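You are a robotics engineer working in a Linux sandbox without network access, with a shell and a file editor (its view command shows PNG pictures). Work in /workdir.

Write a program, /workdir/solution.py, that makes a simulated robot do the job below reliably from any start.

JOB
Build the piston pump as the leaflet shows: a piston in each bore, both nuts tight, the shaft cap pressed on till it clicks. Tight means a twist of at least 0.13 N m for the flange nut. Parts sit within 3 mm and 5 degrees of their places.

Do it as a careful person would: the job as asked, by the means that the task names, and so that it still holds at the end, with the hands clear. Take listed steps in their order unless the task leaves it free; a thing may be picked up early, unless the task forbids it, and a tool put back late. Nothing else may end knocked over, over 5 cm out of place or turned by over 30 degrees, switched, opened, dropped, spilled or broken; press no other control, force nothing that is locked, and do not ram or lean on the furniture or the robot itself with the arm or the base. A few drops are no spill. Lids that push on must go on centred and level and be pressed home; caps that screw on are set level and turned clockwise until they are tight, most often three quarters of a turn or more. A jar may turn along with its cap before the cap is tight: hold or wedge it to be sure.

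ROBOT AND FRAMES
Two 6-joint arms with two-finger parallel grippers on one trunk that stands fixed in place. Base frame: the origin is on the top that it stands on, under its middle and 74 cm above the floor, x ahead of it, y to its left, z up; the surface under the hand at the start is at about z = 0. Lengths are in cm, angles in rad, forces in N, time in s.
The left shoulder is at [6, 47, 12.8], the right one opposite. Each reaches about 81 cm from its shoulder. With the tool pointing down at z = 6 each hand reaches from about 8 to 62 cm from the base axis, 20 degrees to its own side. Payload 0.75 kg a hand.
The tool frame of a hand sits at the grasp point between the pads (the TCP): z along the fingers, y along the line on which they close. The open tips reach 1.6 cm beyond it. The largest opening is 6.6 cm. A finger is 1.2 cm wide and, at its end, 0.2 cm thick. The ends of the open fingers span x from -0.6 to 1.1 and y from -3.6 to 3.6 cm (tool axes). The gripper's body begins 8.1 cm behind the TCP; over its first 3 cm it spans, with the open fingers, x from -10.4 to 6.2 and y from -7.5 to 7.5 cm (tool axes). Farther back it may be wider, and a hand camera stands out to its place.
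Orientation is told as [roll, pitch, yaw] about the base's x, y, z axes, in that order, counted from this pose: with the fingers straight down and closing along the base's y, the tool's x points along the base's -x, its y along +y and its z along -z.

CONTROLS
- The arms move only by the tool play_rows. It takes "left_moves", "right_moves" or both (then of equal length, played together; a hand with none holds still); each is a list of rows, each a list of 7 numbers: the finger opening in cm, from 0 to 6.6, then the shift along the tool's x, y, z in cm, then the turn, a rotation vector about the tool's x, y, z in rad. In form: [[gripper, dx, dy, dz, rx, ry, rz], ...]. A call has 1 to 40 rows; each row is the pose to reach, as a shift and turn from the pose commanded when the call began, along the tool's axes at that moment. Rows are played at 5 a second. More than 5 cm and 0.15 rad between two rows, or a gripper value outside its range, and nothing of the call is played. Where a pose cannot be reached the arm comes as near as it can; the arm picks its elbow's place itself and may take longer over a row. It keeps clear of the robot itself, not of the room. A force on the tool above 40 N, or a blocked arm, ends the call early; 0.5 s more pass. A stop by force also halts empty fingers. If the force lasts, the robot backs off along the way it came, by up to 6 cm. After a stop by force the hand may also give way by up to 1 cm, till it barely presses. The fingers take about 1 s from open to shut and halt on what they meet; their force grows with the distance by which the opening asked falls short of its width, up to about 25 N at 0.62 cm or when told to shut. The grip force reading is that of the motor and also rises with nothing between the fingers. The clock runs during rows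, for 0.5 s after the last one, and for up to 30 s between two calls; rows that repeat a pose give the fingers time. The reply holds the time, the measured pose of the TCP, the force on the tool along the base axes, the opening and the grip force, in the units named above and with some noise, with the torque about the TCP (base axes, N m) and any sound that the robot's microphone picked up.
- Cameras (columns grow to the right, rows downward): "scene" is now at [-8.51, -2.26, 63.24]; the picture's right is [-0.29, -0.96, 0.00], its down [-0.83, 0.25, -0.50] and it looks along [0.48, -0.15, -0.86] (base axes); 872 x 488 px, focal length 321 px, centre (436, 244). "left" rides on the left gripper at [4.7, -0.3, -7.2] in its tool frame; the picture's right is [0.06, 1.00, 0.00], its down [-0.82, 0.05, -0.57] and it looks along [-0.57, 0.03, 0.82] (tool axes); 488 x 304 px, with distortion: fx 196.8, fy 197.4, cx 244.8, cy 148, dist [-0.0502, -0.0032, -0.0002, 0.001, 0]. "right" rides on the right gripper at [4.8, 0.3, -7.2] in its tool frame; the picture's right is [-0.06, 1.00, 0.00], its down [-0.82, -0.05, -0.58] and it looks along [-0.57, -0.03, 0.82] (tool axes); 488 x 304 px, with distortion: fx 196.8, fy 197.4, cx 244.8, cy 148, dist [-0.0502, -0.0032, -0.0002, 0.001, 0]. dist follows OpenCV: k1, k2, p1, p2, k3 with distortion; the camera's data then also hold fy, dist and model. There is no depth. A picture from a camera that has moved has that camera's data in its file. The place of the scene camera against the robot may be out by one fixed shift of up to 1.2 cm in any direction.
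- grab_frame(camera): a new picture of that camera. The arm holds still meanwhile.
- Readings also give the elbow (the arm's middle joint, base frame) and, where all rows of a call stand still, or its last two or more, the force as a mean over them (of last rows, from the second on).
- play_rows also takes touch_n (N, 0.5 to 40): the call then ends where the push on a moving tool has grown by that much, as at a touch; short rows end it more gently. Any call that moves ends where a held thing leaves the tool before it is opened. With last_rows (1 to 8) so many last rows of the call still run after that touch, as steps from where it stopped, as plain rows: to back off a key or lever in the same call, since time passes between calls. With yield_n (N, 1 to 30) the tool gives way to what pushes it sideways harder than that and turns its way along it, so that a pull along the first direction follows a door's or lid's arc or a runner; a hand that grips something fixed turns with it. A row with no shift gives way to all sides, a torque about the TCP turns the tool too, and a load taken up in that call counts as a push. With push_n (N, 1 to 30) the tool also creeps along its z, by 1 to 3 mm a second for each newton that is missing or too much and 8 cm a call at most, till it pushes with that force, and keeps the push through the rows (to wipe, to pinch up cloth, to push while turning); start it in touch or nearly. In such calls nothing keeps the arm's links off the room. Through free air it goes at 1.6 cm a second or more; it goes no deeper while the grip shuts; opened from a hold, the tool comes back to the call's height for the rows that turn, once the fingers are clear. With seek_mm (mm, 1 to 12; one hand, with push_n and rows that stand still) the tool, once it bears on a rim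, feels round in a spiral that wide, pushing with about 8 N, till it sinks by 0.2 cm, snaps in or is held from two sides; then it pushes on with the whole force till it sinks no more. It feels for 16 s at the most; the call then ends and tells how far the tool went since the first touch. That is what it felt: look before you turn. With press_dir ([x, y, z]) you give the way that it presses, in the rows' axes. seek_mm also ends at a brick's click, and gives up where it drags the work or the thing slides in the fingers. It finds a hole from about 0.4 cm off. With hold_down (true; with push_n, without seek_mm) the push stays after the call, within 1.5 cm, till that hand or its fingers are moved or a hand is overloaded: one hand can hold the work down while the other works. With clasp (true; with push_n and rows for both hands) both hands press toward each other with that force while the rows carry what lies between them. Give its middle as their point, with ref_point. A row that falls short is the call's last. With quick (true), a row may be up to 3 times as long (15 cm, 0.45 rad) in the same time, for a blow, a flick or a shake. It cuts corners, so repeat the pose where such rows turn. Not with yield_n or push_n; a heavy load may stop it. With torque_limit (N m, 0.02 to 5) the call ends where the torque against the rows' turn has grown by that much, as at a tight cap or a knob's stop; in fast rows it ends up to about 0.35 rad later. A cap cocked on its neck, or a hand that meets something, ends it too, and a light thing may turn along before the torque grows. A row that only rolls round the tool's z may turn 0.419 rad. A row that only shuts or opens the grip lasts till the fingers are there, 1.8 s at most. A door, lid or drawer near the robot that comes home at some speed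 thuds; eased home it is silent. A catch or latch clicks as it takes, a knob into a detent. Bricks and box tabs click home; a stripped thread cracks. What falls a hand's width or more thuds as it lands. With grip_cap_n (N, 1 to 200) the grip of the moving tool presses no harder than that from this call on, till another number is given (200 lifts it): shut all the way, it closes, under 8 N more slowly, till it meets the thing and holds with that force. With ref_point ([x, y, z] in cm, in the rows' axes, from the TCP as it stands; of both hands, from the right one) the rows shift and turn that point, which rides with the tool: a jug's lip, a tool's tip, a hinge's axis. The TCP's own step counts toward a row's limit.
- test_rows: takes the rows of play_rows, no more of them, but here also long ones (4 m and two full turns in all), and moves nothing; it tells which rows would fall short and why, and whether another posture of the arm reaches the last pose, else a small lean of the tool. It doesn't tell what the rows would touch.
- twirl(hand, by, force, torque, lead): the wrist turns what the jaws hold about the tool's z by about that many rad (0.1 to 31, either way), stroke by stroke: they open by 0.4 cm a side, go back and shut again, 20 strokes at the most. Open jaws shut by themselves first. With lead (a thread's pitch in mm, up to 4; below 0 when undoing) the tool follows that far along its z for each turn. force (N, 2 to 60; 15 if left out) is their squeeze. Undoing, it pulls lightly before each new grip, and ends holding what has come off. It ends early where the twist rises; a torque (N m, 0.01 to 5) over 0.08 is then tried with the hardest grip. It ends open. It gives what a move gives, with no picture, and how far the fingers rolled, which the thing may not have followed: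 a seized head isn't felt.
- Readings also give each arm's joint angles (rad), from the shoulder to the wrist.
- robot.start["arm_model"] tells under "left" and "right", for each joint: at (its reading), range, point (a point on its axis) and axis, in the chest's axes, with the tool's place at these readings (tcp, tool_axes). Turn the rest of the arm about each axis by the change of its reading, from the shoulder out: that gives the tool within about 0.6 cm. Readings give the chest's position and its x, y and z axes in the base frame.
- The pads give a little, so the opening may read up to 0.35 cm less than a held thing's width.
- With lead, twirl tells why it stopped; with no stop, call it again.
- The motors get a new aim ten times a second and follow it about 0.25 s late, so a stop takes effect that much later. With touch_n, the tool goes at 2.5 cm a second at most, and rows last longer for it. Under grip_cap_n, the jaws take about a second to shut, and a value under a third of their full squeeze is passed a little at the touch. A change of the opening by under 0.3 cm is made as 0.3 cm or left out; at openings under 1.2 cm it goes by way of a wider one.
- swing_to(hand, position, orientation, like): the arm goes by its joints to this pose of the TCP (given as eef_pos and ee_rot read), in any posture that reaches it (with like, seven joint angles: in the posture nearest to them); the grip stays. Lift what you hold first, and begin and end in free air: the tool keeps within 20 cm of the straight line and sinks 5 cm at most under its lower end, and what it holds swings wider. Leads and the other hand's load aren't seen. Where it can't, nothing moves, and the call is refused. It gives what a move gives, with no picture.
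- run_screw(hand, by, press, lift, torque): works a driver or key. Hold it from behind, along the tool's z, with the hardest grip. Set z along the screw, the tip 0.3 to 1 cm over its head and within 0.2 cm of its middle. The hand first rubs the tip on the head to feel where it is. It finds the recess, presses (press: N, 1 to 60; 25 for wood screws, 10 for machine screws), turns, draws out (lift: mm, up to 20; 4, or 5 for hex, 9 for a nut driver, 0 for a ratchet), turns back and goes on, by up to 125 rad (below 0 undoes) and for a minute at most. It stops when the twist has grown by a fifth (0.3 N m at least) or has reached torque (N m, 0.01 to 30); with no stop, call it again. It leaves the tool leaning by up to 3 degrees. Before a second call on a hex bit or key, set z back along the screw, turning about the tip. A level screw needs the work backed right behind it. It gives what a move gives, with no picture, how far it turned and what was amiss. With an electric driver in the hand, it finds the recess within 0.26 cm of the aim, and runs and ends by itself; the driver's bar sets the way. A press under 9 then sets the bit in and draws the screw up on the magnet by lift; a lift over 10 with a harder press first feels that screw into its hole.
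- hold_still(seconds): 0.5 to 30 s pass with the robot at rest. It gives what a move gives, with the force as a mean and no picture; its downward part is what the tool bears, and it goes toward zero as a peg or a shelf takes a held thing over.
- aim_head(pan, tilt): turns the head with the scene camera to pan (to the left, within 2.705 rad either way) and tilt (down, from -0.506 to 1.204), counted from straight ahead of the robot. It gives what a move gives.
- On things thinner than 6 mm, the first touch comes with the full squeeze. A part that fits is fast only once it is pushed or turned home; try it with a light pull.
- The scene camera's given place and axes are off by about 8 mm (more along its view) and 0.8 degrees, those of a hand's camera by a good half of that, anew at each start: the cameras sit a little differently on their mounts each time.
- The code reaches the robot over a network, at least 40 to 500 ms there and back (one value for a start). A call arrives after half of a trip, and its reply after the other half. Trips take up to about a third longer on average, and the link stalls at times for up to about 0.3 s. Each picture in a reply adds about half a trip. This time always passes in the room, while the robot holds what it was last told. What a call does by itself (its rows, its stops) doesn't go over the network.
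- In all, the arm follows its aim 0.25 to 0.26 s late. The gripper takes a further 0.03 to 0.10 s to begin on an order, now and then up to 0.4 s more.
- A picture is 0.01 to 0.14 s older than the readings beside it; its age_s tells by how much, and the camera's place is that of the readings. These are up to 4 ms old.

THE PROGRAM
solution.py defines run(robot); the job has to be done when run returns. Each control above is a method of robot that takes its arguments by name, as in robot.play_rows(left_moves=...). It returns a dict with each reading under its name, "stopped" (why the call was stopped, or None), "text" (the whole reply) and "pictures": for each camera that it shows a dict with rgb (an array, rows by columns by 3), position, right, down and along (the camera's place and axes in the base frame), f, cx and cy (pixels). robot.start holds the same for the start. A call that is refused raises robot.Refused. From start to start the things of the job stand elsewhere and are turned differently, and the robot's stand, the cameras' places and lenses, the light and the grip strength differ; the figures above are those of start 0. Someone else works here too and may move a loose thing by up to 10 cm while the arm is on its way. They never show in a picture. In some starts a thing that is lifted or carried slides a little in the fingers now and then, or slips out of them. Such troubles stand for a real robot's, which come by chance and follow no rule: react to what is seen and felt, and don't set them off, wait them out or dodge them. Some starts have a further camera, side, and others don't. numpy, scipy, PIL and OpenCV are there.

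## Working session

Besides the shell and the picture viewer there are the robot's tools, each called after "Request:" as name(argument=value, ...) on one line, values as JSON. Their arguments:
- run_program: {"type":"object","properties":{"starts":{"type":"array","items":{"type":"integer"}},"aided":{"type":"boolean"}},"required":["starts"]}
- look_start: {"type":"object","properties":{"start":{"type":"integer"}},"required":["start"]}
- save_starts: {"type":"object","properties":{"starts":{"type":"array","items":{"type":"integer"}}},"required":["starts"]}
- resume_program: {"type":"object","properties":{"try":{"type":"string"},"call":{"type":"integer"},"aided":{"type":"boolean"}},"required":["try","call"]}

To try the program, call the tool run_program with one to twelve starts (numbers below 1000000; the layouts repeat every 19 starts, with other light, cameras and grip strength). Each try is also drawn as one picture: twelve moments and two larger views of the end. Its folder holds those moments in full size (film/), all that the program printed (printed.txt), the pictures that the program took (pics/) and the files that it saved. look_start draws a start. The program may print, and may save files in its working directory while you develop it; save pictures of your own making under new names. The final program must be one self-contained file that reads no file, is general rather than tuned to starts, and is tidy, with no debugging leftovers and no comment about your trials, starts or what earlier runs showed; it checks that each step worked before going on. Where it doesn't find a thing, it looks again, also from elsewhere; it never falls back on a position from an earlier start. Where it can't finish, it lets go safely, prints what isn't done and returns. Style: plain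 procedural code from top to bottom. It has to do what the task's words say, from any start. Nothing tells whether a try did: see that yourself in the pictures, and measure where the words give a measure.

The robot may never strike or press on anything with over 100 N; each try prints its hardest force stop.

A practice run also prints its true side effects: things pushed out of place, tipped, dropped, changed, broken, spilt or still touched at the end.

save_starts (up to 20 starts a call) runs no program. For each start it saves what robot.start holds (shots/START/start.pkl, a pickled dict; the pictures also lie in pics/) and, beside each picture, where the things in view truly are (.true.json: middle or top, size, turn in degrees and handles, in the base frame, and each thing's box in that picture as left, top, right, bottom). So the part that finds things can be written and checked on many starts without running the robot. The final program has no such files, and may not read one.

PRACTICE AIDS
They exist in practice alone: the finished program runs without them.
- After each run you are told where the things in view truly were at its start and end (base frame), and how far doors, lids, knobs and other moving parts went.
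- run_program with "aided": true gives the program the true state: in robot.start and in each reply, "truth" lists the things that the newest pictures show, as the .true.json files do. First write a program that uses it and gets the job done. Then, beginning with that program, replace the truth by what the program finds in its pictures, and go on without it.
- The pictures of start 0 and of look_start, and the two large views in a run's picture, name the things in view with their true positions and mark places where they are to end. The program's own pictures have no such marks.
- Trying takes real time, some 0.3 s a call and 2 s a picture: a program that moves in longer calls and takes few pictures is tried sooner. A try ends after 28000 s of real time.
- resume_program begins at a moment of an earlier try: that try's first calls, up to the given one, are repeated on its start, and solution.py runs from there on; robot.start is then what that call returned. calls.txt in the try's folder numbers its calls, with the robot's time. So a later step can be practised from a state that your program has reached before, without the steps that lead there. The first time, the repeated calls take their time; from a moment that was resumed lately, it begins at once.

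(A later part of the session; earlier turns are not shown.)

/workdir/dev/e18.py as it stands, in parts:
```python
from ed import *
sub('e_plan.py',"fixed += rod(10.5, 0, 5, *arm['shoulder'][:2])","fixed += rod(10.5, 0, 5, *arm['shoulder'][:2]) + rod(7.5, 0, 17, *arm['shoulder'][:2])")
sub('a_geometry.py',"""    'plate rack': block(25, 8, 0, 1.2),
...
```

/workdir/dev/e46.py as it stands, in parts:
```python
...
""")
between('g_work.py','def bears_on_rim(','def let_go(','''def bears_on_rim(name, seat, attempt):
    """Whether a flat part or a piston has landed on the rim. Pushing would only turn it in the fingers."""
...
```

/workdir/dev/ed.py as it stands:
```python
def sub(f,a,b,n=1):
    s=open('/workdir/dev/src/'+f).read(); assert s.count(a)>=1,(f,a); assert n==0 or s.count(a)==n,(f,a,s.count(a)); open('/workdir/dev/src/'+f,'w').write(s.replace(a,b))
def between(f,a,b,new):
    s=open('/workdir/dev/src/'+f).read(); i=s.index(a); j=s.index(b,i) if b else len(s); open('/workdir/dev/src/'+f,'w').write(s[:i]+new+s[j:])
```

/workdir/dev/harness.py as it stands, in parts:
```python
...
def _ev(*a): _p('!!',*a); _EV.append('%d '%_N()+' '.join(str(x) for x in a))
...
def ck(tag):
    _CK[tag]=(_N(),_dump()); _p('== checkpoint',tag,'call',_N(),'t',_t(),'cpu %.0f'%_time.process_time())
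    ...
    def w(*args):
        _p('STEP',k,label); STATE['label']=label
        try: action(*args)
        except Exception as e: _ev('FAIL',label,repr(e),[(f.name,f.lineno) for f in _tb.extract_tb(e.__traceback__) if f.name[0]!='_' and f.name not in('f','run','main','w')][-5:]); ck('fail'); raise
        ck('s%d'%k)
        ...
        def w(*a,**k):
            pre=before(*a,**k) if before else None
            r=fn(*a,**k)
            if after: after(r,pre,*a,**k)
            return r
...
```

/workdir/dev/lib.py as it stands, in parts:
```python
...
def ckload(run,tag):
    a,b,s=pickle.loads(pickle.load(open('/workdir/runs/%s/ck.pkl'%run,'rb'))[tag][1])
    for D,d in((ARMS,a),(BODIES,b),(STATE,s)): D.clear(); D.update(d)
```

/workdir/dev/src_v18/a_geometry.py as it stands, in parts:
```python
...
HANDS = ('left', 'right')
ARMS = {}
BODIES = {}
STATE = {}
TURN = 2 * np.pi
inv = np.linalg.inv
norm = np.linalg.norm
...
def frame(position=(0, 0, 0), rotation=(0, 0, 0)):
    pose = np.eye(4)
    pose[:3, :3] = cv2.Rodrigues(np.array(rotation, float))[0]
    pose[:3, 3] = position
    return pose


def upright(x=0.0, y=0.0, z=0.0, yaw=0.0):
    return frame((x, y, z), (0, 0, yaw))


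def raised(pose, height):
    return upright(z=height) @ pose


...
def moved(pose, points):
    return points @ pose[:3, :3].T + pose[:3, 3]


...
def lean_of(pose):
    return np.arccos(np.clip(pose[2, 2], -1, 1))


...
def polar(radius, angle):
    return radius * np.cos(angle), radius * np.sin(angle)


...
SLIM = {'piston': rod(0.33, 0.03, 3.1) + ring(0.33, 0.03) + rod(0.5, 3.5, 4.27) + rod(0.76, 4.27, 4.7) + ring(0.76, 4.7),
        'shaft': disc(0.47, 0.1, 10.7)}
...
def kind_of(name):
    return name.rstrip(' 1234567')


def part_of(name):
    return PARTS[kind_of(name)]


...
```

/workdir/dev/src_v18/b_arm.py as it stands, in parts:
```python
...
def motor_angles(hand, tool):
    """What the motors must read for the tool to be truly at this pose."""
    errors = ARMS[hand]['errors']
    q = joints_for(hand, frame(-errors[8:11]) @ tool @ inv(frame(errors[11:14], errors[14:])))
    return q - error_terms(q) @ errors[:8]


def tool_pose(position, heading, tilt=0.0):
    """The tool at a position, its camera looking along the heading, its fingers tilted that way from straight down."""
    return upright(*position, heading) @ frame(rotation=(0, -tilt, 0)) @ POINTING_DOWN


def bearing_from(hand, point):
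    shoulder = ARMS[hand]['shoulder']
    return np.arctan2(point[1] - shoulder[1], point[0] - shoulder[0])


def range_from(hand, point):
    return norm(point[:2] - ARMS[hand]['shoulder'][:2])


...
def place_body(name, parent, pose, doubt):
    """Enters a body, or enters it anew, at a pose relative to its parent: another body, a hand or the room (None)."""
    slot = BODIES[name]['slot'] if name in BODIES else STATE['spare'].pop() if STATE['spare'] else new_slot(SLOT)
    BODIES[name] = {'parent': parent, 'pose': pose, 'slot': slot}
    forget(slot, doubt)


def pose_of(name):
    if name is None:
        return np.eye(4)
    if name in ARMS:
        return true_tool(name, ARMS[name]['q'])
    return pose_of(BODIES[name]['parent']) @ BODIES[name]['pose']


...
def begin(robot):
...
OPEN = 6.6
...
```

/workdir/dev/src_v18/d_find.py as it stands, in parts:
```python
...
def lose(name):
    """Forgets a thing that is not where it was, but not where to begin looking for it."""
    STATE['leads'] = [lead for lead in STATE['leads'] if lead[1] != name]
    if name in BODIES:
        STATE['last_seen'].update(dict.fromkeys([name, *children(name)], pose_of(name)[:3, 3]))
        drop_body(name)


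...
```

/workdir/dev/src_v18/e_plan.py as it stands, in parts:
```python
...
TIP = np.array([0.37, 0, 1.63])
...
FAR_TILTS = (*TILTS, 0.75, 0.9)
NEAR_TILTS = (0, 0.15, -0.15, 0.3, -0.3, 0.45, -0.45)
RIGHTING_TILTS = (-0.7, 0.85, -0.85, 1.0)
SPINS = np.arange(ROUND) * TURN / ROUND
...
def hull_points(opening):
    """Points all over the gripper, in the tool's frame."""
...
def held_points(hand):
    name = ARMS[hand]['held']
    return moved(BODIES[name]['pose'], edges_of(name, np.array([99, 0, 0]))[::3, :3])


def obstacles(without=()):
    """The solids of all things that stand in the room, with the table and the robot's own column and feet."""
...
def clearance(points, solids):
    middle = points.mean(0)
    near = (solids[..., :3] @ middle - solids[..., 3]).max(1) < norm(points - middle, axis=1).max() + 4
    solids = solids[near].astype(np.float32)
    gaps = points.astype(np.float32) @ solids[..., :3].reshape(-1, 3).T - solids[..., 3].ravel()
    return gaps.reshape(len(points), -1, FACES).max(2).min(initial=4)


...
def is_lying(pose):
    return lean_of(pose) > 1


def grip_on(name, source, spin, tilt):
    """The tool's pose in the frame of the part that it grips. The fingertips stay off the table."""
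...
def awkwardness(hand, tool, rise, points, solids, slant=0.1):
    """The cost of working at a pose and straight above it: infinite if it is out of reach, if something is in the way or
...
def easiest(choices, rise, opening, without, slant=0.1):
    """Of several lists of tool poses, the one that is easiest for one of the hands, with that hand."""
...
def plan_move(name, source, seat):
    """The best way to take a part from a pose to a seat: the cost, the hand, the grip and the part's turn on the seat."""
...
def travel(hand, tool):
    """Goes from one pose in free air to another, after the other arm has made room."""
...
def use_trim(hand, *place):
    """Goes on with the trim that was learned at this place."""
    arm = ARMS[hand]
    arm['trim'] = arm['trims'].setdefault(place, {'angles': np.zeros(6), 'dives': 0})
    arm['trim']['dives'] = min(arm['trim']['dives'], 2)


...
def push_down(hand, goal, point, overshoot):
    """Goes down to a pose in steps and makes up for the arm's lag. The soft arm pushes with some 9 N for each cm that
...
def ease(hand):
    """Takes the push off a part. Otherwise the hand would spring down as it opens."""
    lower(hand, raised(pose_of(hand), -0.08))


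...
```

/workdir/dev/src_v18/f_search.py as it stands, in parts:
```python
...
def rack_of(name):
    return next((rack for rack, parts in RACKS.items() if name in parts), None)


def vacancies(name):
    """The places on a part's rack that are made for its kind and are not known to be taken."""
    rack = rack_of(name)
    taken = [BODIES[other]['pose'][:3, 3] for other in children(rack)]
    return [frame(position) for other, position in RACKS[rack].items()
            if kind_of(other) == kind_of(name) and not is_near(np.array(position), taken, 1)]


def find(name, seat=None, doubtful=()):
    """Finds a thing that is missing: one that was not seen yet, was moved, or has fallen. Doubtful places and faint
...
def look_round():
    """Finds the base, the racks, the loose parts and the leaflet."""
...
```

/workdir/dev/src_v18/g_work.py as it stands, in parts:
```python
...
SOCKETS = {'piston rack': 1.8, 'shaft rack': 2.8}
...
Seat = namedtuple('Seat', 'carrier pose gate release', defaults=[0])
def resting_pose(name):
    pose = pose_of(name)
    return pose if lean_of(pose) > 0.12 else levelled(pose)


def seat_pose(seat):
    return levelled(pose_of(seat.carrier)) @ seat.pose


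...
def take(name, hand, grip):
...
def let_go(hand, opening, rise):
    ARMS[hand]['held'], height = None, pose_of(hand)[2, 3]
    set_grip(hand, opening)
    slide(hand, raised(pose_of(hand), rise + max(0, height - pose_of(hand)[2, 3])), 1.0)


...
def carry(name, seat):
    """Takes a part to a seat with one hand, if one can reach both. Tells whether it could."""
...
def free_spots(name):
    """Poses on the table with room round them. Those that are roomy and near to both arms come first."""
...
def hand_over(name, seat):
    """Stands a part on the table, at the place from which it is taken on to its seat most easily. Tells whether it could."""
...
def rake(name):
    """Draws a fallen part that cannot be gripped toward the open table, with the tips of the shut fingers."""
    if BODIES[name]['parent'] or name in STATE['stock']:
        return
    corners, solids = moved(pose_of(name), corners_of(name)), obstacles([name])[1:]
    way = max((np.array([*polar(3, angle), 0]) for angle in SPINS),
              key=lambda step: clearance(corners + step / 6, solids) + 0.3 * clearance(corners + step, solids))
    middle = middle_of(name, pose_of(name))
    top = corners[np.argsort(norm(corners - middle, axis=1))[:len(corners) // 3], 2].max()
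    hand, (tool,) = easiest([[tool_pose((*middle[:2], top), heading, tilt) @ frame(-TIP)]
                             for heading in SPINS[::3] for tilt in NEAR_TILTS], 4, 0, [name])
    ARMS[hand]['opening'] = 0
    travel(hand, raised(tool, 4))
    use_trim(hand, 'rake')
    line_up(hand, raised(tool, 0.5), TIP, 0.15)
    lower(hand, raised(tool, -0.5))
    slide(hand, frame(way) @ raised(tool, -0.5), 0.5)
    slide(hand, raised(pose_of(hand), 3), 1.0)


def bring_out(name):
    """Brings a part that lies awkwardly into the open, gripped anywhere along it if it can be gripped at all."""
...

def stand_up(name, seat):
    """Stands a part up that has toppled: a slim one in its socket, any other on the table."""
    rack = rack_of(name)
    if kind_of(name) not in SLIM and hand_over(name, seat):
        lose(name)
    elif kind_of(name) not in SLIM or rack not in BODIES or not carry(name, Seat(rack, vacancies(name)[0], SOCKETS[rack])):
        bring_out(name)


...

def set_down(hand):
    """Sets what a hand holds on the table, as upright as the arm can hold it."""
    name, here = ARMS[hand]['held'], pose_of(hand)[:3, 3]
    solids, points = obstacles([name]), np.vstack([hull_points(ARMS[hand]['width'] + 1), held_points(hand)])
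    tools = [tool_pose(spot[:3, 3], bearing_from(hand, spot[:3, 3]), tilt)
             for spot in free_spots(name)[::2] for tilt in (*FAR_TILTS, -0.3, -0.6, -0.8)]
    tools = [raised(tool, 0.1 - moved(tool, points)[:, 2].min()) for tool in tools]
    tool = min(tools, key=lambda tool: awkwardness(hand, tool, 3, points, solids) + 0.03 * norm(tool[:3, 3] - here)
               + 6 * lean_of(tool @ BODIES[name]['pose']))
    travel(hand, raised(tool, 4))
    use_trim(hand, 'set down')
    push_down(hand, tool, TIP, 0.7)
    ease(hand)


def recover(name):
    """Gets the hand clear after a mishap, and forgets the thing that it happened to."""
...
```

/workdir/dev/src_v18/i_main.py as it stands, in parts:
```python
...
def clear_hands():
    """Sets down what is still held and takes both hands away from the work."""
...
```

```bash
cd /workdir/dev; cat lib.py | head -60; ls /workdir/runs | tail -15; ls /workdir/runs/084_start143 | grep -v '^o[0-9]' ; cat res.py; cat pw.py; cat mk.sh
```

```text
import glob,pickle,types,sys,time,json
exec(compile(''.join(open(f).read() for f in sorted(glob.glob('/workdir/dev/src/*.py'))),'src','exec'))
np.set_printoptions(precision=3,suppress=True,linewidth=220)
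def overlay(view,names,S=3,col=((255,0,255),(0,255,255),(0,255,0),(0,0,255),(255,255,0))):
    im=cv2.resize(np.clip(view['image'],0,255).astype(np.uint8),None,fx=S,fy=S,interpolation=cv2.INTER_CUBIC)[...,::-1].copy()
    for k,n in enumerate(names):
        e,_=visible_edges(view,n)
        for u in project(view,moved(inv(pose_of(view['camera']))@pose_of(n),e[:,:3])): cv2.circle(im,tuple(np.round(((u+.5)*S-.5)*16).astype(int).tolist()),int(5*S+2),col[k%len(col)],-1,cv2.LINE_AA,4)
    return im
def sheet(ims,cols,f):
    ims=ims+[0*ims[0]]*(-len(ims)%cols); cv2.imwrite(f,np.vstack([np.hstack(ims[k:k+cols]) for k in range(0,len(ims),cols)]))
def reset(start):
    ARMS.clear(); BODIES.clear(); STATE.clear(); begin(types.SimpleNamespace(start=start))
_S={}
def states(run):
    if run not in _S: _S.clear(); _S[run]=pickle.load(open('/workdir/runs/%s/states.pkl'%run,'rb'))
    return _S[run]
def st(run,n):
    hand,chain,blob,pic=states(run)[n]; a,b,s=pickle.loads(blob)
    for D,d in((ARMS,a),(BODIES,b),(STATE,s)): D.clear(); D.update(d)
    STATE.setdefault('leads',[]); return view_of(hand,pic)
def crop(view,im,name,size=300,S=3,z=None):
    p=moved(inv(pose_of(view['camera']))@pose_of(name),np.array([0,0,part_of(name).height/2 if z is None else z])); u=(project(view,p)*S).astype(int)
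    im=cv2.copyMakeBorder(im,size,size,size,size,0); u=np.clip(u,0,np.array(im.shape[1::-1])-2*size)+size
    return im[u[1]-size//2:u[1]+size//2,u[0]-size//2:u[0]+size//2].copy()
def label(im,t): cv2.putText(im,t,(3,14),0,0.45,(0,255,255),1); return im
def sup_overlay(view,name,pose,S=6,edges=None):
    e=visible_edges(view,name)[0] if edges is None else edges
    px,nm,_=linearised(view,e,pose); off,cl=nearest_edges(view,px,nm,1.5); w=cl*np.exp(-(off/0.9)**2)
    im=cv2.resize(np.clip(view['image']*1.25,0,255).astype(np.uint8),None,fx=S,fy=S,interpolation=cv2.INTER_CUBIC)[...,::-1].copy()
    for u,x in zip(px,w): cv2.circle(im,tuple(np.round(((u+.5)*S-.5)*16).astype(int).tolist()),30,(255*(1-x),255*x,255*(1-x)),-1,cv2.LINE_AA,4)
    return im
def ckload(run,tag):
    a,b,s=pickle.loads(pickle.load(open('/workdir/runs/%s/ck.pkl'%run,'rb'))[tag][1])
    for D,d in((ARMS,a),(BODIES,b),(STATE,s)): D.clear(); D.update(d)
081_start121
082_start121
083_start124
084_start140
084_start141
084_start142
084_start143
084_start144
084_start145
084_start146
084_start147
084_start148
084_start149
084_start150
084_start151
calls.txt
ck.pkl
film
film.png
log.pkl
pics
printed.txt
solution.py
trace.txt
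# usage: res.py RUNDIR tag probe.py  -> builds solution.py with the checkpoint embedded
import sys,pickle,base64,zlib,subprocess,glob
d=glob.glob(f'/workdir/runs/{sys.argv[1]}*')[0]; C=pickle.load(open(d+'/ck.pkl','rb'))
if sys.argv[2] not in C: print({k:v[0] for k,v in C.items()}); sys.exit()
n,b=C[sys.argv[2]]
open('/tmp/blob.py','w').write(f"import base64,zlib\nBLOB=zlib.decompress(base64.b64decode({base64.b64encode(zlib.compress(b))!r}))\n_OFFSET[0]={n}\n")
subprocess.run(['/workdir/dev/mk.sh','/tmp/blob.py',sys.argv[3]]); print('try',d.split('/')[-1],'call',n)
def main(robot):
    whole(robot)
#!/bin/bash
cd /workdir/dev; cat src/*.py harness.py "$@" > ../solution.py; python3 -m py_compile ../solution.py
```

```bash
cd /workdir/dev; cat harness.py; grep -n "mishap\|bring_out\|set_down\|stand_up" /workdir/runs/084_start143/trace.txt | head -70
```

```text
# ---- dev harness
import pickle as _pk, time as _time, traceback as _tb, types as _ty
np.set_printoptions(precision=2,suppress=True,linewidth=220)
_LOG=[]; _OFFSET=[0]; _OUT=[]; _V=[1]; _VIEW=[]; _CK={}; _EV=[]
def _N(): return len(_LOG)-1+_OFFSET[0]
def _p(*a): _OUT.append(' '.join(str(x) for x in a))
def _ev(*a): _p('!!',*a); _EV.append('%d '%_N()+' '.join(str(x) for x in a))
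def _wrap(robot):
    w=_ty.SimpleNamespace(start=robot.start,Refused=robot.Refused); _LOG.append(('start',{},robot.start))
    def mk(n):
        def f(**kw):
            _flush()
            try: r=getattr(robot,n)(**kw)
            except robot.Refused as e:
                _LOG.append((n,kw,str(e))); _ev('REFUSED',n,e); raise
            _LOG.append((n,kw,r)); STATE['reply']=r if 't' in r else STATE.get('reply')
            if r.get('stopped'): (_p if 'torque' in r['stopped'] else _ev)('STOPPED',_N(),r['stopped'][:90])
            for l in r.get('text','').split('\n'):
                if n!='test_rows' and any(k in l for k in ('ound','heard','short','could not','click')): _ev('TEXT',l[:100])
            return r
        return f
    for n in('play_rows','test_rows','grab_frame','twirl','swing_to','hold_still','aim_head'): setattr(w,n,mk(n))
    return w
def _dump(): return _pk.dumps((ARMS,BODIES,{k:v for k,v in STATE.items() if k not in('robot','views','reply')}))
def _t(): return (STATE.get('reply') or {}).get('t')
def ck(tag):
    _CK[tag]=(_N(),_dump()); _p('== checkpoint',tag,'call',_N(),'t',_t(),'cpu %.0f'%_time.process_time())
def restore(robot,blob):
    a,b,s=_pk.loads(blob); ARMS.update(a); BODIES.update(b); STATE.update(s); STATE['robot']=robot
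    for k,v in dict(clicks=0,leads=[],aimed=None,shunned=[],last_seen={},stock={n for n in BODIES if BODIES[n]['parent'] in RACKS}).items(): STATE.setdefault(k,v)
    for h,a in ARMS.items():
        a.setdefault('in step',True)
        q=joints_for(h,read_tool(robot.start,h))
        if np.abs(q-a['q']).max()>0.012: _ev('DESYNC',h,q-a['q']); a['command']=a['command']+q-a['q']; a['q']=q; a['in step']=False
def _step(k,label,action):
    def w(*args):
        _p('STEP',k,label); STATE['label']=label
        try: action(*args)
        except Exception as e: _ev('FAIL',label,repr(e),[(f.name,f.lineno) for f in _tb.extract_tb(e.__traceback__) if f.name[0]!='_' and f.name not in('f','run','main','w')][-5:]); ck('fail'); raise
        ck('s%d'%k)
    return w
STEPS[:]=[(s[0],_step(k,s[0],s[1]),*s[2:]) for k,s in enumerate(STEPS)]
def steps(first=0,last=99):
    for label,action,*args in STEPS[first:last+1]: action(*args)
whole=run
def run(robot):
    try: main(_wrap(robot)); _ev('END OK')
    except Exception as e: _ev('EXC',STATE.get('label'),repr(e),[(f.name,f.lineno) for f in _tb.extract_tb(e.__traceback__) if f.name[0]!='_' and f.name not in('f','run','main','w')][-5:])
    finally:
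        _flush(); ck('end'); _pk.dump(_LOG,open('log.pkl','wb')); _pk.dump(_CK,open('ck.pkl','wb')); open('trace.txt','w').write('\n'.join(_OUT)+'\n')
        print('\n'.join(e[:230] for e in _EV[-7:]))
def _debug():
    g=globals()
    def hook(name,after=None,before=None):
        fn=g[name]
        def w(*a,**k):
            pre=before(*a,**k) if before else None
            r=fn(*a,**k)
            if after: after(r,pre,*a,**k)
            return r
        g[name]=w
    def rad(hand,goal,pt): return (about_z(bearing_from(hand,goal[:3,3])).T@-miss(hand,goal,pt)*10).round(1)
    def bf(f,p0,view,name,search=None):
        if 'pose' in f: _p('    fit %-12s %.2f/%.2f'%(name,f['merit'],f['share']),twist(inv(p0)@f['pose']))
        if _VIEW and _VIEW[0] is view: _VIEW[2].append(name)
    hook('best_fit',bf,lambda view,name,search=None:relative(name,view['camera'])[0])
    hook('dive',lambda r,_,hand,goal,pt,*a,**k:_p('    dive',_N(),rad(hand,goal,pt),'rot',(twist(goal@inv(pose_of(hand)))[3:]*1e3).round(0),'n',ARMS[hand]['trim']['dives'],'trim',(ARMS[hand]['trim']['angles']*1e3).round(0)))
    def lk(v,_,hand): _VIEW[:]=[v,_N(),[]]; _p('  look',_N(),hand)
    hook('look',lk)
    hook('set_grip',lambda r,_,hand,o:_p('  grip',_N(),o,'-> width',r[hand+'_width'],'force',r[hand+'_grasp_force']))
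    hook('travel',lambda r,_,hand,tool:_p('  travel',_N(),hand,tool[:3,3],'miss',miss(hand,tool,TIP),'t',_t()))
    hook('lower',lambda r,_,hand,goal,s=0:_p('    lower',_N(),pose_of(hand)[:3,3],'lag',rad(hand,goal,TIP),r[hand+'_force']))
    hook('push_down',lambda r,_,hand,goal,pt,o:_p('  pushed',_N(),'left %.2f'%r,rad(hand,goal,pt)))
    hook('take',None,lambda name,hand,grip:_p('TAKE',name,hand,'tilt %.2f'%np.arccos(-grip[2,2]),pose_of(name)[:3,3]))
    hook('put',lambda r,_,name,seat:_p('  rests',name,twist(off_seat(name,seat))),lambda name,seat:_p('PUT',name,seat.carrier,twist(seat.pose)))
    hook('check_hold',lambda r,_,name,*a:_p('  hold',r,twist(POINTING_DOWN@BODIES[name]['pose'])))
    hook('retainer_tilt',lambda r,_,name:_p('    tilt %.3f'%r))
    hook('press',lambda r,_,*a:_p('  pressed',r),lambda seats,b:_p('PRESS',list(seats)))
    hook('find_on_seat',lambda r,_,view,name,seat,*a:_p('  onseat',name,r,twist(off_seat(name,seat)) if r else ''))
    hook('evidence',lambda r,_,view:_p('    fit ev %.0f'%r))
    hook('look_at',None,lambda point,height,turn=0:_p('  LOOK AT',point,height,turn))
    hook('slide',lambda r,_,hand,goal,s=0:_p('    slide',_N(),pose_of(hand)[:3,3]))
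    hook('check_nut',lambda r,_,hand,name:_p('  nut',twist(BODIES[name]['pose'])))
    hook('recover',None,lambda name:(_ev('MISHAP',name,[f.name for f in _tb.extract_tb(__import__('sys').exc_info()[2]) if f.name not in('w','f')][-3:],pose_of(name)[:3,3] if name in BODIES else ''),ck('mishap%d'%_N())))
    hook('look_round',lambda *a:(_p('  SURVEY',[(n,twist(pose_of(n))[[0,1,5]]) for n in (*LANDMARKS,'leaflet') if n in BODIES]),ck('survey')))
    hook('lose',None,lambda name:_p('    fit LOSE',name))
    hook('find',lambda r,_,name,*a:_ev('FOUND',name,BODIES[name]['parent'],twist(pose_of(name))))
    hook('hand_over',None,lambda name,seat:_p('HAND OVER',name))
    hook('tighten',lambda r,_,*a:_p('  TIGHT',r))
    def sd(r,_,hand,cmds,openings=(),**o):
        import sys
        if sys._getframe(2).f_code.co_name in('run_nut','is_tight'): _p('    S',_N(),pose_of(hand)[:3,3],'q6 %.3f'%ARMS[hand]['q'][5],((ARMS[hand]['command']-ARMS[hand]['q'])*1000).round().astype(int),r[hand+'_wrist_torque'][2],r[hand+'_force'],r[hand+'_width'],r['t'])
    hook('send',sd)
def _flush():
    if _V and _VIEW:
        view,n,names=_VIEW; _VIEW.clear(); S=2
        im=cv2.resize(np.clip(view['image'],0,255).astype(np.uint8),None,fx=S,fy=S,interpolation=cv2.INTER_CUBIC)[...,::-1].copy()
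        col=((255,0,255),(0,255,255),(0,255,0),(0,0,255),(255,255,0))
        for k,nm in enumerate(dict.fromkeys(names)):
            if nm not in BODIES: continue
            e,_=visible_edges(view,nm)
            for u in project(view,moved(inv(pose_of(view['camera']))@pose_of(nm),e[:,:3])): cv2.circle(im,tuple(np.round(((u+.5)*S-.5)*16).astype(int).tolist()),12,col[k%5],-1,cv2.LINE_AA,4)
        cv2.imwrite('o%03d.jpg'%n,im,[1,88])
_debug()
592:== checkpoint mishap193 call 193 t 302.2 cpu 22
679:== checkpoint mishap213 call 213 t 333.5 cpu 25
750:== checkpoint mishap237 call 237 t 373.5 cpu 29
821:== checkpoint mishap261 call 261 t 411.6 cpu 33
892:== checkpoint mishap285 call 285 t 450.2 cpu 38
965:!! MISHAP piston 1 ['stand_up', 'bring_out', 'take'] [22.15 34.41  0.66]
966:== checkpoint mishap319 call 319 t 505.3 cpu 42
1027:== checkpoint mishap336 call 336 t 530.6 cpu 44
1094:== checkpoint mishap360 call 360 t 568.1 cpu 48
1162:== checkpoint mishap385 call 385 t 608.0 cpu 52
1230:== checkpoint mishap409 call 409 t 649.7 cpu 57
1342:== checkpoint mishap454 call 454 t 751.2 cpu 63
1400:!! MISHAP piston 1 ['stand_up', 'carry', 'take'] [16.27 23.79  2.16]
1401:== checkpoint mishap471 call 471 t 783.0 cpu 66
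1726:== checkpoint mishap551 call 551 t 942.3 cpu 99
1804:!! MISHAP piston 1 ['stand_up', 'carry', 'take'] [16.54 23.58  2.  ]
1805:== checkpoint mishap576 call 576 t 987.8 cpu 105
1892:== checkpoint mishap596 call 596 t 1021.8 cpu 110
```

```bash
cd /workdir/dev; cat > /tmp/b1.py <<'E'
exec(open('/workdir/dev/lib.py').read())
ckload('084_start143','mishap237')
print({n:(BODIES[n]['parent'],pose_of(n)[:3,3].round(1).tolist()) for n in BODIES if 'camera' not in n and 'fingers' not in n})
name='piston 1'; rack='piston rack'
STATE['shunned']=[]
for h in HANDS: ARMS[h]['held']=None
seat=Seat(rack,vacancies(name)[0],SOCKETS[rack])
sh=ARMS['left']['shoulder']
for r in (20,26,32,38,44,50):
  for b in (-0.3,-1.1):
    out=[]
    for d in (0,np.pi/2,np.pi,-np.pi/2):
        pose=upright(*(sh[:2]+polar(r,b)),0.6,b+d)@frame(rotation=(0,1.51,0))@upright(z=-4.4)
        place_body(name,None,pose,np.zeros(6))
        t=time.time(); c,hand,grip,_=plan_move(name,pose,seat)
        out.append('%5.1f %-5s %5.2f'%(c,hand,0 if grip is None else np.sign(-grip[2,0])*np.arccos(-grip[2,2])))
    print(r,b,' | '.join(out),'%.1fs'%(time.time()-t))
E
python3 /tmp/b1.py
```

```text
{'piston rack': (None, [18.4, 17.8, 0.0]), 'piston 2': ('piston rack', [17.3, 20.5, 1.2]), 'piston 3': ('piston rack', [15.8, 16.8, 1.2]), 'piston 5': ('piston rack', [21.8, 20.8, 1.2]), 'piston 6': ('piston rack', [20.2, 17.1, 1.2]), 'piston 7': ('piston rack', [18.7, 13.4, 1.2]), 'base': (None, [29.1, 3.8, 0.0]), 'housing': (None, [45.2, -25.4, -0.0]), 'shaft rack': (None, [19.1, -27.8, 0.0]), 'collar': ('barrel', [29.1, 3.6, 8.7]), 'bearing': ('shaft rack', [21.0, -28.4, 1.2]), 'shaft': ('shaft rack', [19.4, -33.7, 1.2]), 'nut 1': ('shaft rack', [18.5, -21.8, 1.2]), 'nut 2': ('shaft rack', [16.8, -26.5, 1.2]), 'cap':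 ('shaft rack', [15.0, -31.2, 1.2]), 'barrel': ('base', [29.1, 3.7, 4.6]), 'leaflet': ('base', [55.6, 10.3, 0.0]), 'plate rack': (None, [46.4, 24.2, 0.0]), 'valve plate': ('base', [29.1, 3.7, 4.0]), 'retainer': ('barrel', [29.0, 3.6, 9.6]), 'thrust plate': ('plate rack', [45.6, 15.8, 2.4]), 'piston 4': ('barrel', [27.1, 4.1, 9.7]), 'piston 1': ('left', [26.0, 30.0, 4.5])}
20 -0.3   4.8 left   0.85 |   5.0 left   0.85 |   inf None   0.00 |   5.1 left  -0.70 0.7s
20 -1.1   7.0 left   1.00 |   5.6 left  -0.85 |   inf None   0.00 |   5.0 left   0.85 0.7s
26 -0.3   5.2 left   1.00 |   5.0 left  -0.70 |   inf None   0.00 |   5.1 left  -0.70 0.7s
26 -1.1   inf None   0.00 |   inf None   0.00 |   inf None   0.00 |   inf None   0.00 0.1s
32 -0.3   4.8 left   0.85 |   4.9 left  -0.70 |   inf None   0.00 |   5.0 left  -0.70 0.7s
32 -1.1   inf None   0.00 |   inf None   0.00 |   inf None   0.00 |   inf None   0.00 0.1s
38 -0.3   inf None   0.00 |   inf None   0.00 |   inf None   0.00 |   inf None   0.00 0.1s
38 -1.1   inf None   0.00 |   inf None   0.00 |   inf None   0.00 |   inf None   0.00 0.1s
44 -0.3   inf None   0.00 |   inf None   0.00 |   inf None   0.00 |   inf None   0.00 0.1s
44 -1.1   inf None   0.00 |   inf None   0.00 |   inf None   0.00 |   inf None   0.00 0.1s
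50 -0.3   inf None   0.00 |   5.6 left  -0.70 |   inf None   0.00 |   7.4 left   1.00 0.2s
50 -1.1   inf None   0.00 |   inf None   0.00 |   inf None   0.00 |   inf None   0.00 0.1s
```

```bash
cd /workdir/dev; cat > /tmp/b2.py <<'E'
exec(open('/workdir/dev/lib.py').read())
RIGHTING_TILTS=(0.85,1.0)
rng=np.random.default_rng(int(sys.argv[1]))
def lying_after(name,pose):
    ax=pose[:3,2]; d=np.arctan2(ax[1],ax[0])
    return upright(*pose[:2,3],0.6 if name!='shaft' else 0.8,d)@frame(rotation=(0,1.51 if name!='shaft' else TURN/4,0))
def sd(hand,here):
    name=ARMS[hand]['held']
    solids, points = obstacles([name]), np.vstack([hull_points(ARMS[hand]['width'] + 1), held_points(hand)])
    tools = [tool_pose(spot[:3, 3], bearing_from(hand, spot[:3, 3]), tilt) @ upright(yaw=roll)
             for spot in free_spots(name)[::2] for tilt in (*FAR_TILTS, -0.3, -0.45) for roll in (0,2.8,-2.8)]
    tools = [raised(tool, 0.1 - moved(tool, points)[:, 2].min()) for tool in tools]
    return min(tools, key=lambda tool: awkwardness(hand, tool, 3, points, solids) + 0.03 * norm(tool[:3, 3] - here)
               + 6 * lean_of(tool @ BODIES[name]['pose']))
for run in sorted(glob.glob('/workdir/runs/084_*'))[int(sys.argv[1])::2]:
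  for name,tag in (('piston 1','s3'),('shaft','s9')):
    run=run.split('/')[-1]
    try: ckload(run,tag)
    except KeyError: continue
    rack=rack_of(name); STATE['shunned']=[]
    spots=free_spots(name); spot=spots[rng.integers(len(spots))]
    source=spot@upright(0,0,0.6 if name!='shaft' else 0.8,rng.uniform(0,TURN))@frame(rotation=(0,1.51 if name!='shaft' else TURN/4,0))@upright(z=-part_of(name).height/2)
    place_body(name,None,source,np.zeros(6))
    seat=Seat(rack,vacancies(name)[0],SOCKETS[rack])
    c0=plan_move(name,source,seat)[0]
    tools = [[source @ upright(z=-back) @ grip_on(name, source, spin, tilt)] for spin in SPINS
             for back in (0, 2, 3.6) for tilt in (-1.9, -1.6, -1.3, 1.3, 1.6, 1.9)]
    try: hand,(tool,)=easiest(tools,4,part_of(name).opening,[name])
    except Mishap: print(run,name,'no grip'); continue
    place_body(name,hand,inv(tool)@source,np.zeros(6)); ARMS[hand]['held']=name; ARMS[hand]['width']=1.4
    t=time.time(); tool=sd(hand,tool[:3,3]); t=time.time()-t
    pose=tool@BODIES[name]['pose']; ly=lying_after(name,pose); place_body(name,None,ly,np.zeros(6)); ARMS[hand]['held']=None
    c,h,_,_=plan_move(name,ly,seat)
    print(run,name,'direct %.1f'%c0,hand,'range %.0f lean %.2f roll %.1f'%(range_from(hand,pose[:3,3]),lean_of(pose),motor_angles(hand,tool)[5]),'-> %.1f'%c,h,'rack range',[round(range_from(h,seat_pose(seat)[:3,3])) for h in HANDS],'%.0fs'%t,flush=True)
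E
python3 /tmp/b2.py 0 > /tmp/b2a.txt & python3 /tmp/b2.py 1 > /tmp/b2b.txt; wait; cat /tmp/b2a.txt /tmp/b2b.txt
```

```text
084_start140 piston 1 direct inf right range 60 lean 0.85 roll 0.0 -> inf None rack range [23, 71] 11s
084_start140 shaft direct 4.5 right range 62 lean 0.70 roll 0.0 -> inf None rack range [78, 16] 15s
084_start142 piston 1 direct inf right range 34 lean 1.45 roll 0.0 -> inf None rack range [30, 69] 8s
084_start142 shaft direct inf left range 62 lean 0.70 roll 0.0 -> 6.5 right rack range [78, 19] 10s
084_start144 piston 1 direct 5.3 left range 69 lean 0.70 roll 0.0 -> inf None rack range [31, 70] 22s
084_start144 shaft direct inf left range 21 lean 1.15 roll 0.0 -> inf None rack range [88, 20] 6s
084_start146 piston 1 direct 6.2 left range 54 lean 0.85 roll -0.0 -> inf None rack range [33, 72] 13s
084_start146 shaft direct inf left range 50 lean 0.85 roll 0.0 -> inf None rack range [81, 16] 6s
084_start148 piston 1 direct inf right range 71 lean 0.70 roll -0.0 -> inf None rack range [30, 67] 10s
084_start148 shaft direct inf left range 63 lean 0.70 roll -0.1 -> inf None rack range [91, 20] 6s
084_start150 piston 1 direct 4.1 right range 66 lean 0.70 roll 0.0 -> inf None rack range [27, 69] 9s
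084_start150 shaft direct inf left range 44 lean 1.15 roll 0.1 -> inf None rack range [78, 17] 7s
084_start141 piston 1 direct 6.0 left range 69 lean 0.70 roll -0.1 -> inf None rack range [16, 78] 12s
084_start141 shaft direct inf left range 35 lean 1.15 roll -0.1 -> inf None rack range [82, 17] 14s
084_start143 piston 1 direct inf left range 16 lean 1.45 roll -0.0 -> inf None rack range [26, 72] 9s
084_start145 piston 1 direct 5.1 left range 45 lean 1.15 roll -0.0 -> inf None rack range [24, 72] 22s
084_start145 shaft direct inf left range 37 lean 1.15 roll 0.0 -> inf None rack range [87, 16] 16s
084_start147 piston 1 direct inf right range 40 lean 1.15 roll 0.0 -> inf None rack range [24, 72] 11s
084_start147 shaft direct 4.7 right range 50 lean 0.85 roll 0.0 -> inf None rack range [93, 21] 15s
084_start149 piston 1 direct 4.4 left range 68 lean 0.40 roll -0.0 -> 15.4 right rack range [33, 62] 11s
084_start149 shaft direct inf left range 62 lean 0.70 roll -0.0 -> inf None rack range [85, 25] 9s
084_start151 piston 1 direct 4.4 left range 47 lean 1.15 roll -0.0 -> inf None rack range [65, 58] 9s
084_start151 shaft direct 4.6 left range 48 lean 1.15 roll -0.0 -> inf None rack range [17, 78] 3s
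```

```bash
cd /workdir/dev; cat > e47.py <<'E'
from ed import *
sub('e_plan.py',"RIGHTING_TILTS = (-0.7, 0.85, -0.85, 1.0)","RIGHTING_TILTS = (0.85, 1.0, 0.7)")
sub('g_work.py','''def stand_up(name, seat):
    """Stands a part up that has toppled: a slim one in its socket, any other on the table."""
    rack = rack_of(name)
    if kind_of(name) not in SLIM and hand_over(name, seat):
        lose(name)
    elif kind_of(name) not in SLIM or rack not in BODIES or not carry(name, Seat(rack, vacancies(name)[0], SOCKETS[rack])):
        bring_out(name)
''','''def socket_for(name):
    """A free socket for a slim part, if its rack is known."""
    rack = rack_of(name)
    return kind_of(name) in SLIM and rack in BODIES and Seat(rack, vacancies(name)[0], SOCKETS[rack])


def stand_up(name, seat):
    """Stands a part up that has toppled: a slim one in its socket, any other on the table."""
    if kind_of(name) not in SLIM and hand_over(name, seat):
        lose(name)
    elif not socket_for(name) or not carry(name, socket_for(name)):
        bring_out(name)
''')
between('g_work.py','def set_down(hand):','    travel(hand, raised(tool, 4))\n    use_trim(hand, \'set down\')','''def grounded(tool, points):
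    return raised(tool, 0.1 - moved(tool, points)[:, 2].min())


def ways_to_lay(hand, points, solids):
    """Some poses of the tool, with their costs, that lay a slim part where it can be stood up in its socket."""
    name, here, ways = ARMS[hand]['held'], pose_of(hand), []
    for spot in free_spots(name):
        for spin in SPINS[::3]:
            tool = grounded(spot @ upright(yaw=spin) @ frame(-here[:3, 3]) @ here, points)
            cost = awkwardness(hand, tool, 3, points, solids) if clearance(moved(tool, points), solids[1:]) > 1.5 else np.inf
            cost += plan_move(name, tool @ BODIES[name]['pose'], socket_for(name))[0] if cost < np.inf else 0
            ways += [(cost, tool)] if cost < np.inf else []
        if len(ways) > 24:
            break
    return ways


def ways_to_stand(hand, points, solids):
    """Poses of the tool, with their costs, that set a part on the table as upright as the arm can hold it."""
    name, here = ARMS[hand]['held'], pose_of(hand)
    tools = [grounded(tool_pose(spot[:3, 3], bearing_from(hand, spot[:3, 3]), tilt), points)
             for spot in free_spots(name)[::2] for tilt in (*FAR_TILTS, -0.3, -0.6, -0.8)]
    return [(awkwardness(hand, tool, 3, points, solids) + 0.03 * norm((tool - here)[:3, 3])
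             + 6 * lean_of(tool @ BODIES[name]['pose']), tool) for tool in tools]


def set_down(hand):
    name = ARMS[hand]['held']
    solids, points = obstacles([name]), np.vstack([hull_points(ARMS[hand]['width'] + 1), held_points(hand)])
    ways = is_lying(pose_of(name)) and socket_for(name) and ways_to_lay(hand, points, solids)
    tool = min(ways or ways_to_stand(hand, points, solids), key=lambda way: way[0])[1]
''')
E
cat ed.py; PYTHONPATH=. python3 e47.py; grep -n "def set_down" -A14 src/g_work.py; python3 und.py
```

```text
def sub(f,a,b,n=1):
    s=open('/workdir/dev/src/'+f).read(); assert s.count(a)>=1,(f,a); assert n==0 or s.count(a)==n,(f,a,s.count(a)); open('/workdir/dev/src/'+f,'w').write(s.replace(a,b))
def between(f,a,b,new):
    s=open('/workdir/dev/src/'+f).read(); i=s.index(a); j=s.index(b,i) if b else len(s); open('/workdir/dev/src/'+f,'w').write(s[:i]+new+s[j:])
388:def set_down(hand):
389-    name = ARMS[hand]['held']
390-    solids, points = obstacles([name]), np.vstack([hull_points(ARMS[hand]['width'] + 1), held_points(hand)])
391-    ways = is_lying(pose_of(name)) and socket_for(name) and ways_to_lay(hand, points, solids)
392-    tool = min(ways or ways_to_stand(hand, points, solids), key=lambda way: way[0])[1]
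393-    travel(hand, raised(tool, 4))
394-    use_trim(hand, 'set down')
395-    push_down(hand, tool, TIP, 0.7)
396-    ease(hand)
397-
398-
399-def recover(name):
400-    """Gets the hand clear after a mishap, and forgets the thing that it happened to."""
401-    hand = STATE['busy'] or 'left'
402-    if STATE['aimed'] is not None:
unused ['run', 'fit_pistons']
long []
```

```bash
cd /workdir/dev; sed -i 's/RIGHTING_TILTS = (0.85, 1.0, 0.7)/RIGHTING_TILTS = (0.85, 1.0)/' src/e_plan.py; cat > /tmp/b2.py <<'E'
exec(open('/workdir/dev/lib.py').read())
rng=np.random.default_rng(int(sys.argv[1]))
runs={int(r.split('start')[-1])%19:r.split('/')[-1] for r in sorted(glob.glob('/workdir/runs/07[56]_*')+glob.glob('/workdir/runs/084_*')) if '143' not in r}
for lay,run in sorted(runs.items())[int(sys.argv[1])::2]:
  for name,tag in (('piston 1','s3'),('shaft','s9')):
    try: ckload(run,tag)
    except KeyError: continue
    rack=rack_of(name); STATE['shunned']=[]
    spots=free_spots(name); spot=spots[rng.integers(len(spots))]
    source=spot@upright(0,0,0.6 if name!='shaft' else 0.8,rng.uniform(0,TURN))@frame(rotation=(0,1.51 if name!='shaft' else TURN/4,0))@upright(z=-part_of(name).height/2)
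    place_body(name,None,source,np.zeros(6))
    seat=socket_for(name)
    c0=plan_move(name,source,seat)[0]
    tools = [[source @ upright(z=-back) @ grip_on(name, source, spin, tilt)] for spin in SPINS
             for back in (0, 2, 3.6) for tilt in (-1.9, -1.6, -1.3, 1.3, 1.6, 1.9)]
    try: hand,(tool,)=easiest(tools,4,part_of(name).opening,[name])
    except Mishap: print(run,name,'no grip'); continue
    place_body(name,hand,inv(tool)@source,np.zeros(6)); ARMS[hand]['held']=name; ARMS[hand]['width']=1.4; ARMS[hand]['q']=motor_angles(hand,raised(tool,4))
    solids, points = obstacles([name]), np.vstack([hull_points(ARMS[hand]['width'] + 1), held_points(hand)])
    t=time.time(); ways=ways_to_lay(hand,points,solids); t=time.time()-t
    rr=[round(range_from(h,seat_pose(seat)[:3,3])) for h in HANDS]
    if not ways: print(lay,run,name,'direct %.1f'%c0,hand,'NO WAY',rr,'%.0fs'%t,flush=True); continue
    tool=min(ways,key=lambda w:w[0])[1]
    pose=tool@BODIES[name]['pose']; ARMS[hand]['held']=None; cs=[]
    for k in range(6):
        ly=frame((*rng.normal(0,0.7,2),0))@frame(pose[:3,3],(0,0,rng.normal(0,0.25)))@frame(-pose[:3,3])@pose
        place_body(name,None,ly,np.zeros(6)); c,h,_,_=plan_move(name,ly,seat); cs.append(c)
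    print(lay,run,name,'direct %.1f'%c0,hand,'range %.0f lean %.2f roll %.1f'%(range_from(hand,pose[:3,3]),lean_of(pose),motor_angles(hand,tool)[5]),'->',np.round(cs,1),h,'rack range',rr,'%.0fs'%t,flush=True)
E
python3 /tmp/b2.py 0 > /tmp/b2a.txt & python3 /tmp/b2.py 1 > /tmp/b2b.txt; wait; cat /tmp/b2a.txt /tmp/b2b.txt
```

```text
Still running in the background as job /tmp/bash_jobs.1000/563b0973b903 (pid 5373).
```

```bash
cat /tmp/b2a.txt /tmp/b2b.txt
```

```text
0 076_start133 piston 1 direct inf right range 54 lean 1.51 roll -1.1 -> [5.6 5.5 5.6 5.5 5.6 5.5] right rack range [20, 74] 16s
0 076_start133 shaft direct inf right range 50 lean 1.57 roll 2.1 -> [4.3 4.4 4.3 4.3 4.3 4.3] right rack range [80, 20] 24s
2 075_start116 piston 1 direct 24.3 left range 40 lean 1.51 roll 0.8 -> [4.3 4.3 4.3 4.3 4.3 4.2] left rack range [18, 76] 46s
2 075_start116 shaft direct inf left range 52 lean 1.57 roll -0.0 -> [5.  7.  4.4 4.4 5.5 4.4] right rack range [82, 19] 66s
4 076_start137 piston 1 direct inf right range 50 lean 1.51 roll -1.1 -> [4.2 4.1 4.2 4.1 4.1 4.2] right rack range [83, 22] 53s
4 076_start137 shaft direct 3.8 left range 52 lean 1.57 roll 0.8 -> [4.8 4.3 3.4 3.4 3.4 4.9] left rack range [23, 77] 25s
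8 084_start141 piston 1 direct inf right range 40 lean 1.51 roll 1.2 -> [5.2 5.3 5.3 5.5 5.2 5.2] left rack range [16, 78] 44s
8 084_start141 shaft direct inf left range 64 lean 1.57 roll -0.4 -> [4.5 4.1 7.2 6.1 4.5 7.4] right rack range [82, 17] 51s
10 075_start124 piston 1 direct inf right range 38 lean 1.51 roll 1.0 -> [5.1 5.  5.1 5.1 5.2 5. ] right rack range [23, 73] 23s
10 075_start124 shaft direct 6.9 left range 55 lean 1.57 roll 0.3 -> [4.8 5.3 5.1 5.  inf 4.8] right rack range [80, 18] 14s
12 084_start145 piston 1 direct 5.2 left range 45 lean 1.51 roll 1.1 -> [4.1 4.3 4.4 4.  4.2 4. ] left rack range [24, 72] 30s
12 084_start145 shaft direct inf left range 50 lean 1.57 roll 0.5 -> [inf 9.2 6.9 4.8 inf inf] None rack range [87, 16] 65s
084_start147 piston 1 no grip
14 084_start147 shaft direct inf left range 32 lean 1.57 roll 1.0 -> [6.5 inf 5.  5.9 4.9 inf] None rack range [93, 21] 20s
16 084_start149 piston 1 direct 4.9 left range 43 lean 1.51 roll 0.9 -> [6.5 4.  4.1 4.  4.2 4. ] left rack range [33, 62] 42s
16 084_start149 shaft direct inf left range 56 lean 1.57 roll -2.0 -> [inf 4.1 inf inf inf 4. ] right rack range [85, 25] 7s
1 076_start77 piston 1 direct inf right range 38 lean 1.51 roll 1.0 -> [4.9 4.8 4.8 4.8 4.8 4.8] right rack range [20, 74] 17s
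1 076_start77 shaft direct 4.5 right range 39 lean 1.57 roll 1.0 -> [4.4 4.3 4.3 4.3 4.3 4.3] right rack range [82, 19] 14s
3 075_start117 piston 1 direct inf right range 37 lean 1.51 roll 1.2 -> [6.5 5.6 5.9 5.9 inf inf] None rack range [22, 75] 16s
3 075_start117 shaft direct 4.0 right range 25 lean 1.57 roll 0.0 -> [8.4 4.2 inf 4.2 3.6 inf] None rack range [92, 22] 24s
5 075_start119 piston 1 direct inf left range 34 lean 1.51 roll 0.8 -> [7.3 4.7 4.7 4.7 5.3 4.7] left rack range [18, 77] 22s
5 075_start119 shaft direct 6.2 left range 27 lean 1.57 roll 0.5 -> [inf inf 4.9 3.5 inf 3.5] left rack range [73, 25] 9s
7 084_start140 piston 1 direct inf left range 40 lean 1.51 roll 0.8 -> [4.4 inf 4.2 4.1 4.1 4.1] left rack range [23, 71] 18s
7 084_start140 shaft direct inf left range 35 lean 1.57 roll -1.7 -> [6.6 4.8 4.8 inf inf 8.5] right rack range [78, 16] 28s
9 084_start142 piston 1 direct 9.6 left range 34 lean 1.51 roll -0.9 -> [3.9 4.  3.9 4.  4.  4. ] left rack range [30, 69] 68s
9 084_start142 shaft direct 4.3 right range 33 lean 1.57 roll -1.0 -> [ 4.2  6.6  5.3 12.5  4.2  4.2] right rack range [78, 19] 15s
084_start144 piston 1 no grip
11 084_start144 shaft direct inf left range 68 lean 1.57 roll 0.2 -> [inf 3.9 inf 6.2 4.5 inf] None rack range [88, 20] 67s
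13 084_start146 piston 1 direct 4.7 right range 33 lean 1.51 roll -0.8 -> [3.9 3.9 8.3 5.8 4.7 4.3] right rack range [33, 72] 23s
13 084_start146 shaft direct 5.9 right range 26 lean 1.57 roll -1.2 -> [6.5 4.5 6.5 4.5 4.5 4.5] right rack range [81, 16] 18s
15 084_start148 piston 1 direct inf left range 41 lean 1.51 roll 0.8 -> [4.  4.2 4.3 4.5 4.2 4.5] left rack range [30, 67] 32s
15 084_start148 shaft direct inf left range 42 lean 1.57 roll -1.7 -> [8.3 5.6 6.9 6.1 6.8 inf] None rack range [91, 20] 59s
17 084_start150 piston 1 direct inf left range 39 lean 1.51 roll 1.0 -> [4.  3.9 3.9 3.9 3.9 4. ] left rack range [27, 69] 28s
17 084_start150 shaft direct inf right range 55 lean 1.57 roll 1.8 -> [4.9 4.9 inf inf 7.1 5.6] right rack range [78, 17] 25s
```

```bash
cd /workdir/dev; tail -3 /tmp/b2a.txt; cat pd.py; echo ----; cat res2.py; echo ----; grep -l "shaft" p*.py q*.py r*.py s?.py x*.py t*.py 2>/dev/null | xargs grep -l "def main"
```

```text
16 084_start149 piston 1 direct 4.9 left range 43 lean 1.51 roll 0.9 -> [6.5 4.  4.1 4.  4.2 4. ] left rack range [33, 62] 42s
16 084_start149 shaft direct inf left range 56 lean 1.57 roll -2.0 -> [inf 4.1 inf inf inf 4. ] right rack range [85, 25] 7s
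18 084_start151 piston 1 direct inf right range 52 lean 1.51 roll -0.4 -> [3.6 3.8 3.8 3.6 3.7 3.6] left rack range [65, 58] 6s
NAMES={'valve plate':'valve plate','barrel':'cylinder barrel','collar':'guide collar','retainer':'retainer plate','piston':'piston','shaft':'drive shaft','thrust plate':'thrust plate','bearing':'shaft bearing','housing':'pump housing','nut':'flange nut','cap':'cap'}
def main(robot):
    begin(robot); look_round(); D=[]; rng=np.random.default_rng(int(abs(robot.start['left_eef_pos'][0])*1000)); known=[]
    _V.clear()
    def snap(name,tag,view):
        r=_LOG[-1][2]; T=[t for t in r.get('truth',[]) if NAMES[kind_of(name)] in t['name'] and 'holder' not in t['name']]
        D.append((name,tag,view['hand'],_dump(),r['pictures'][view['hand']],T)); return T
    try:
      for name in ['valve plate','barrel','collar','retainer','piston 1','piston 4','piston 6','thrust plate','bearing','nut 1','cap','nut 2','piston 2','shaft','housing']:
        try:
            spot=free_spots(name)[0]
            cost,hand,grip,_=plan_move(name,resting_pose(name),Seat(None,spot,0))
            if cost==np.inf: continue
            take(name,hand,grip); here=pose_of(hand)
            if rng.random()<0.7:
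                share=rng.uniform(0,0.75); goal=here.copy(); goal[:2,3]+=share*(pose_of('base')[:2,3]-here[:2,3]); goal[2,3]=12.5+here[2,3]-pose_of(name)[2,3]
                travel(hand,goal)
            at=pose_of(name)[:3,3]
            lose(name); let_go(hand,OPEN,4.0)
            T=snap(name,'far',look_at(at*(1,1,0),22))
            T+=snap(name,'far',look_at(at*(1,1,0)+(9,0,0),22))
            T=[t for t in T if not is_near(np.array(t['centre']),[pose_of(n)[:3,3] for n in BODIES if kind_of(n)==kind_of(name)]+[k[1] for k in known if k[0]==kind_of(name)],1.3)]
            if not T: _ev('UNSEEN',name,at); continue
            t=min(T,key=lambda t:norm(np.array(t['centre'])[:2]-at[:2])); c=np.array(t['centre']); known.append((kind_of(name),c))
            _OUT.append('DROP %s from %s to %s tilt %s'%(name,at,c,t['tilt']))
            for turn in (0,0.8): snap(name,'near',look_at(c,11,turn))
            for k in range(1,5): D[-k]=D[-k][:5]+(t,)
        except Mishap as m: recover(m.args[0])
    finally: _pk.dump(D,open('drops.pkl','wb'))
----
# usage: res2.py probe.py RUN:tag RUN:tag ...  -> several checkpoints embedded; the probe picks by the arms' joints
import sys,pickle,base64,zlib,subprocess
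items=[]
for a in sys.argv[2:]:
    r,t=a.split(':'); n,b=pickle.load(open('/workdir/runs/%s/ck.pkl'%r,'rb'))[t]; items.append((n,base64.b64encode(zlib.compress(b)))); print('try',r,'call',n)
open('/tmp/blob.py','w').write(f'''import base64,zlib
_BLOBS={items!r}
def pick(robot):
    c=[(n,zlib.decompress(base64.b64decode(b))) for n,b in _BLOBS]
    n,b=min(c,key=lambda x:sum(norm(a['q']-joints_raw(a,read_tool(robot.start,h),h)) for h,a in _pk.loads(x[1])[0].items()))
    _OFFSET[0]=n; restore(robot,b)
def joints_raw(a,tool,h):
    ARMS[h]=a; return joints_for(h,tool)
''')
subprocess.run(['/workdir/dev/mk.sh','/tmp/blob.py',sys.argv[1]])
----
pd.py
```

```bash
cd /workdir/dev; pkill -f b2.py; cat > pl.py <<'E'
def main(robot):
    begin(robot); look_round(); rng=np.random.default_rng(int(abs(robot.start['left_eef_pos'][0])*1000)); res=[]
    for name in ('piston 1','shaft','piston 4'):
        STATE['shunned']=[]
        try:
            for spot in free_spots(name):
                cost,hand,grip,_=plan_move(name,resting_pose(name),Seat(None,spot,0))
                if cost<np.inf: break
            take(name,hand,grip)
            solids, points = obstacles([name]), np.vstack([hull_points(ARMS[hand]['width'] + 1), held_points(hand)])
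            side=rng.choice([0,0,1,-1])
            tools=[grounded(tool_pose(s[:3,3],bearing_from(hand,s[:3,3])+side,0.5+np.arccos(-grip[2,2])*np.sign(-grip[2,0])),points) for s in free_spots(name)[:60]]
            tool=min(tools,key=lambda t:awkwardness(hand,t,3,points,solids)+rng.random())
            travel(hand,raised(tool,4)); use_trim(hand,'x'); push_down(hand,tool,TIP,0.7); ease(hand); lose(name); let_go(hand,OPEN,4.0)
        except Mishap as m: recover(m.args[0])
        ck('laid '+name); n=0
        for n in range(8):
            try:
                if name not in BODIES: find(name)
                if BODIES[name]['parent']: res.append((name,n)); break
                if is_lying(pose_of(name)): stand_up(name,None)
                else: carry(name,socket_for(name))
            except Mishap as m: recover(m.args[0])
            except Stuck as e: _ev('STUCK',e); break
        _ev('RESULT',res)
    clear_hands()
E
./mk.sh pl.py
```

```text
(no output)
```

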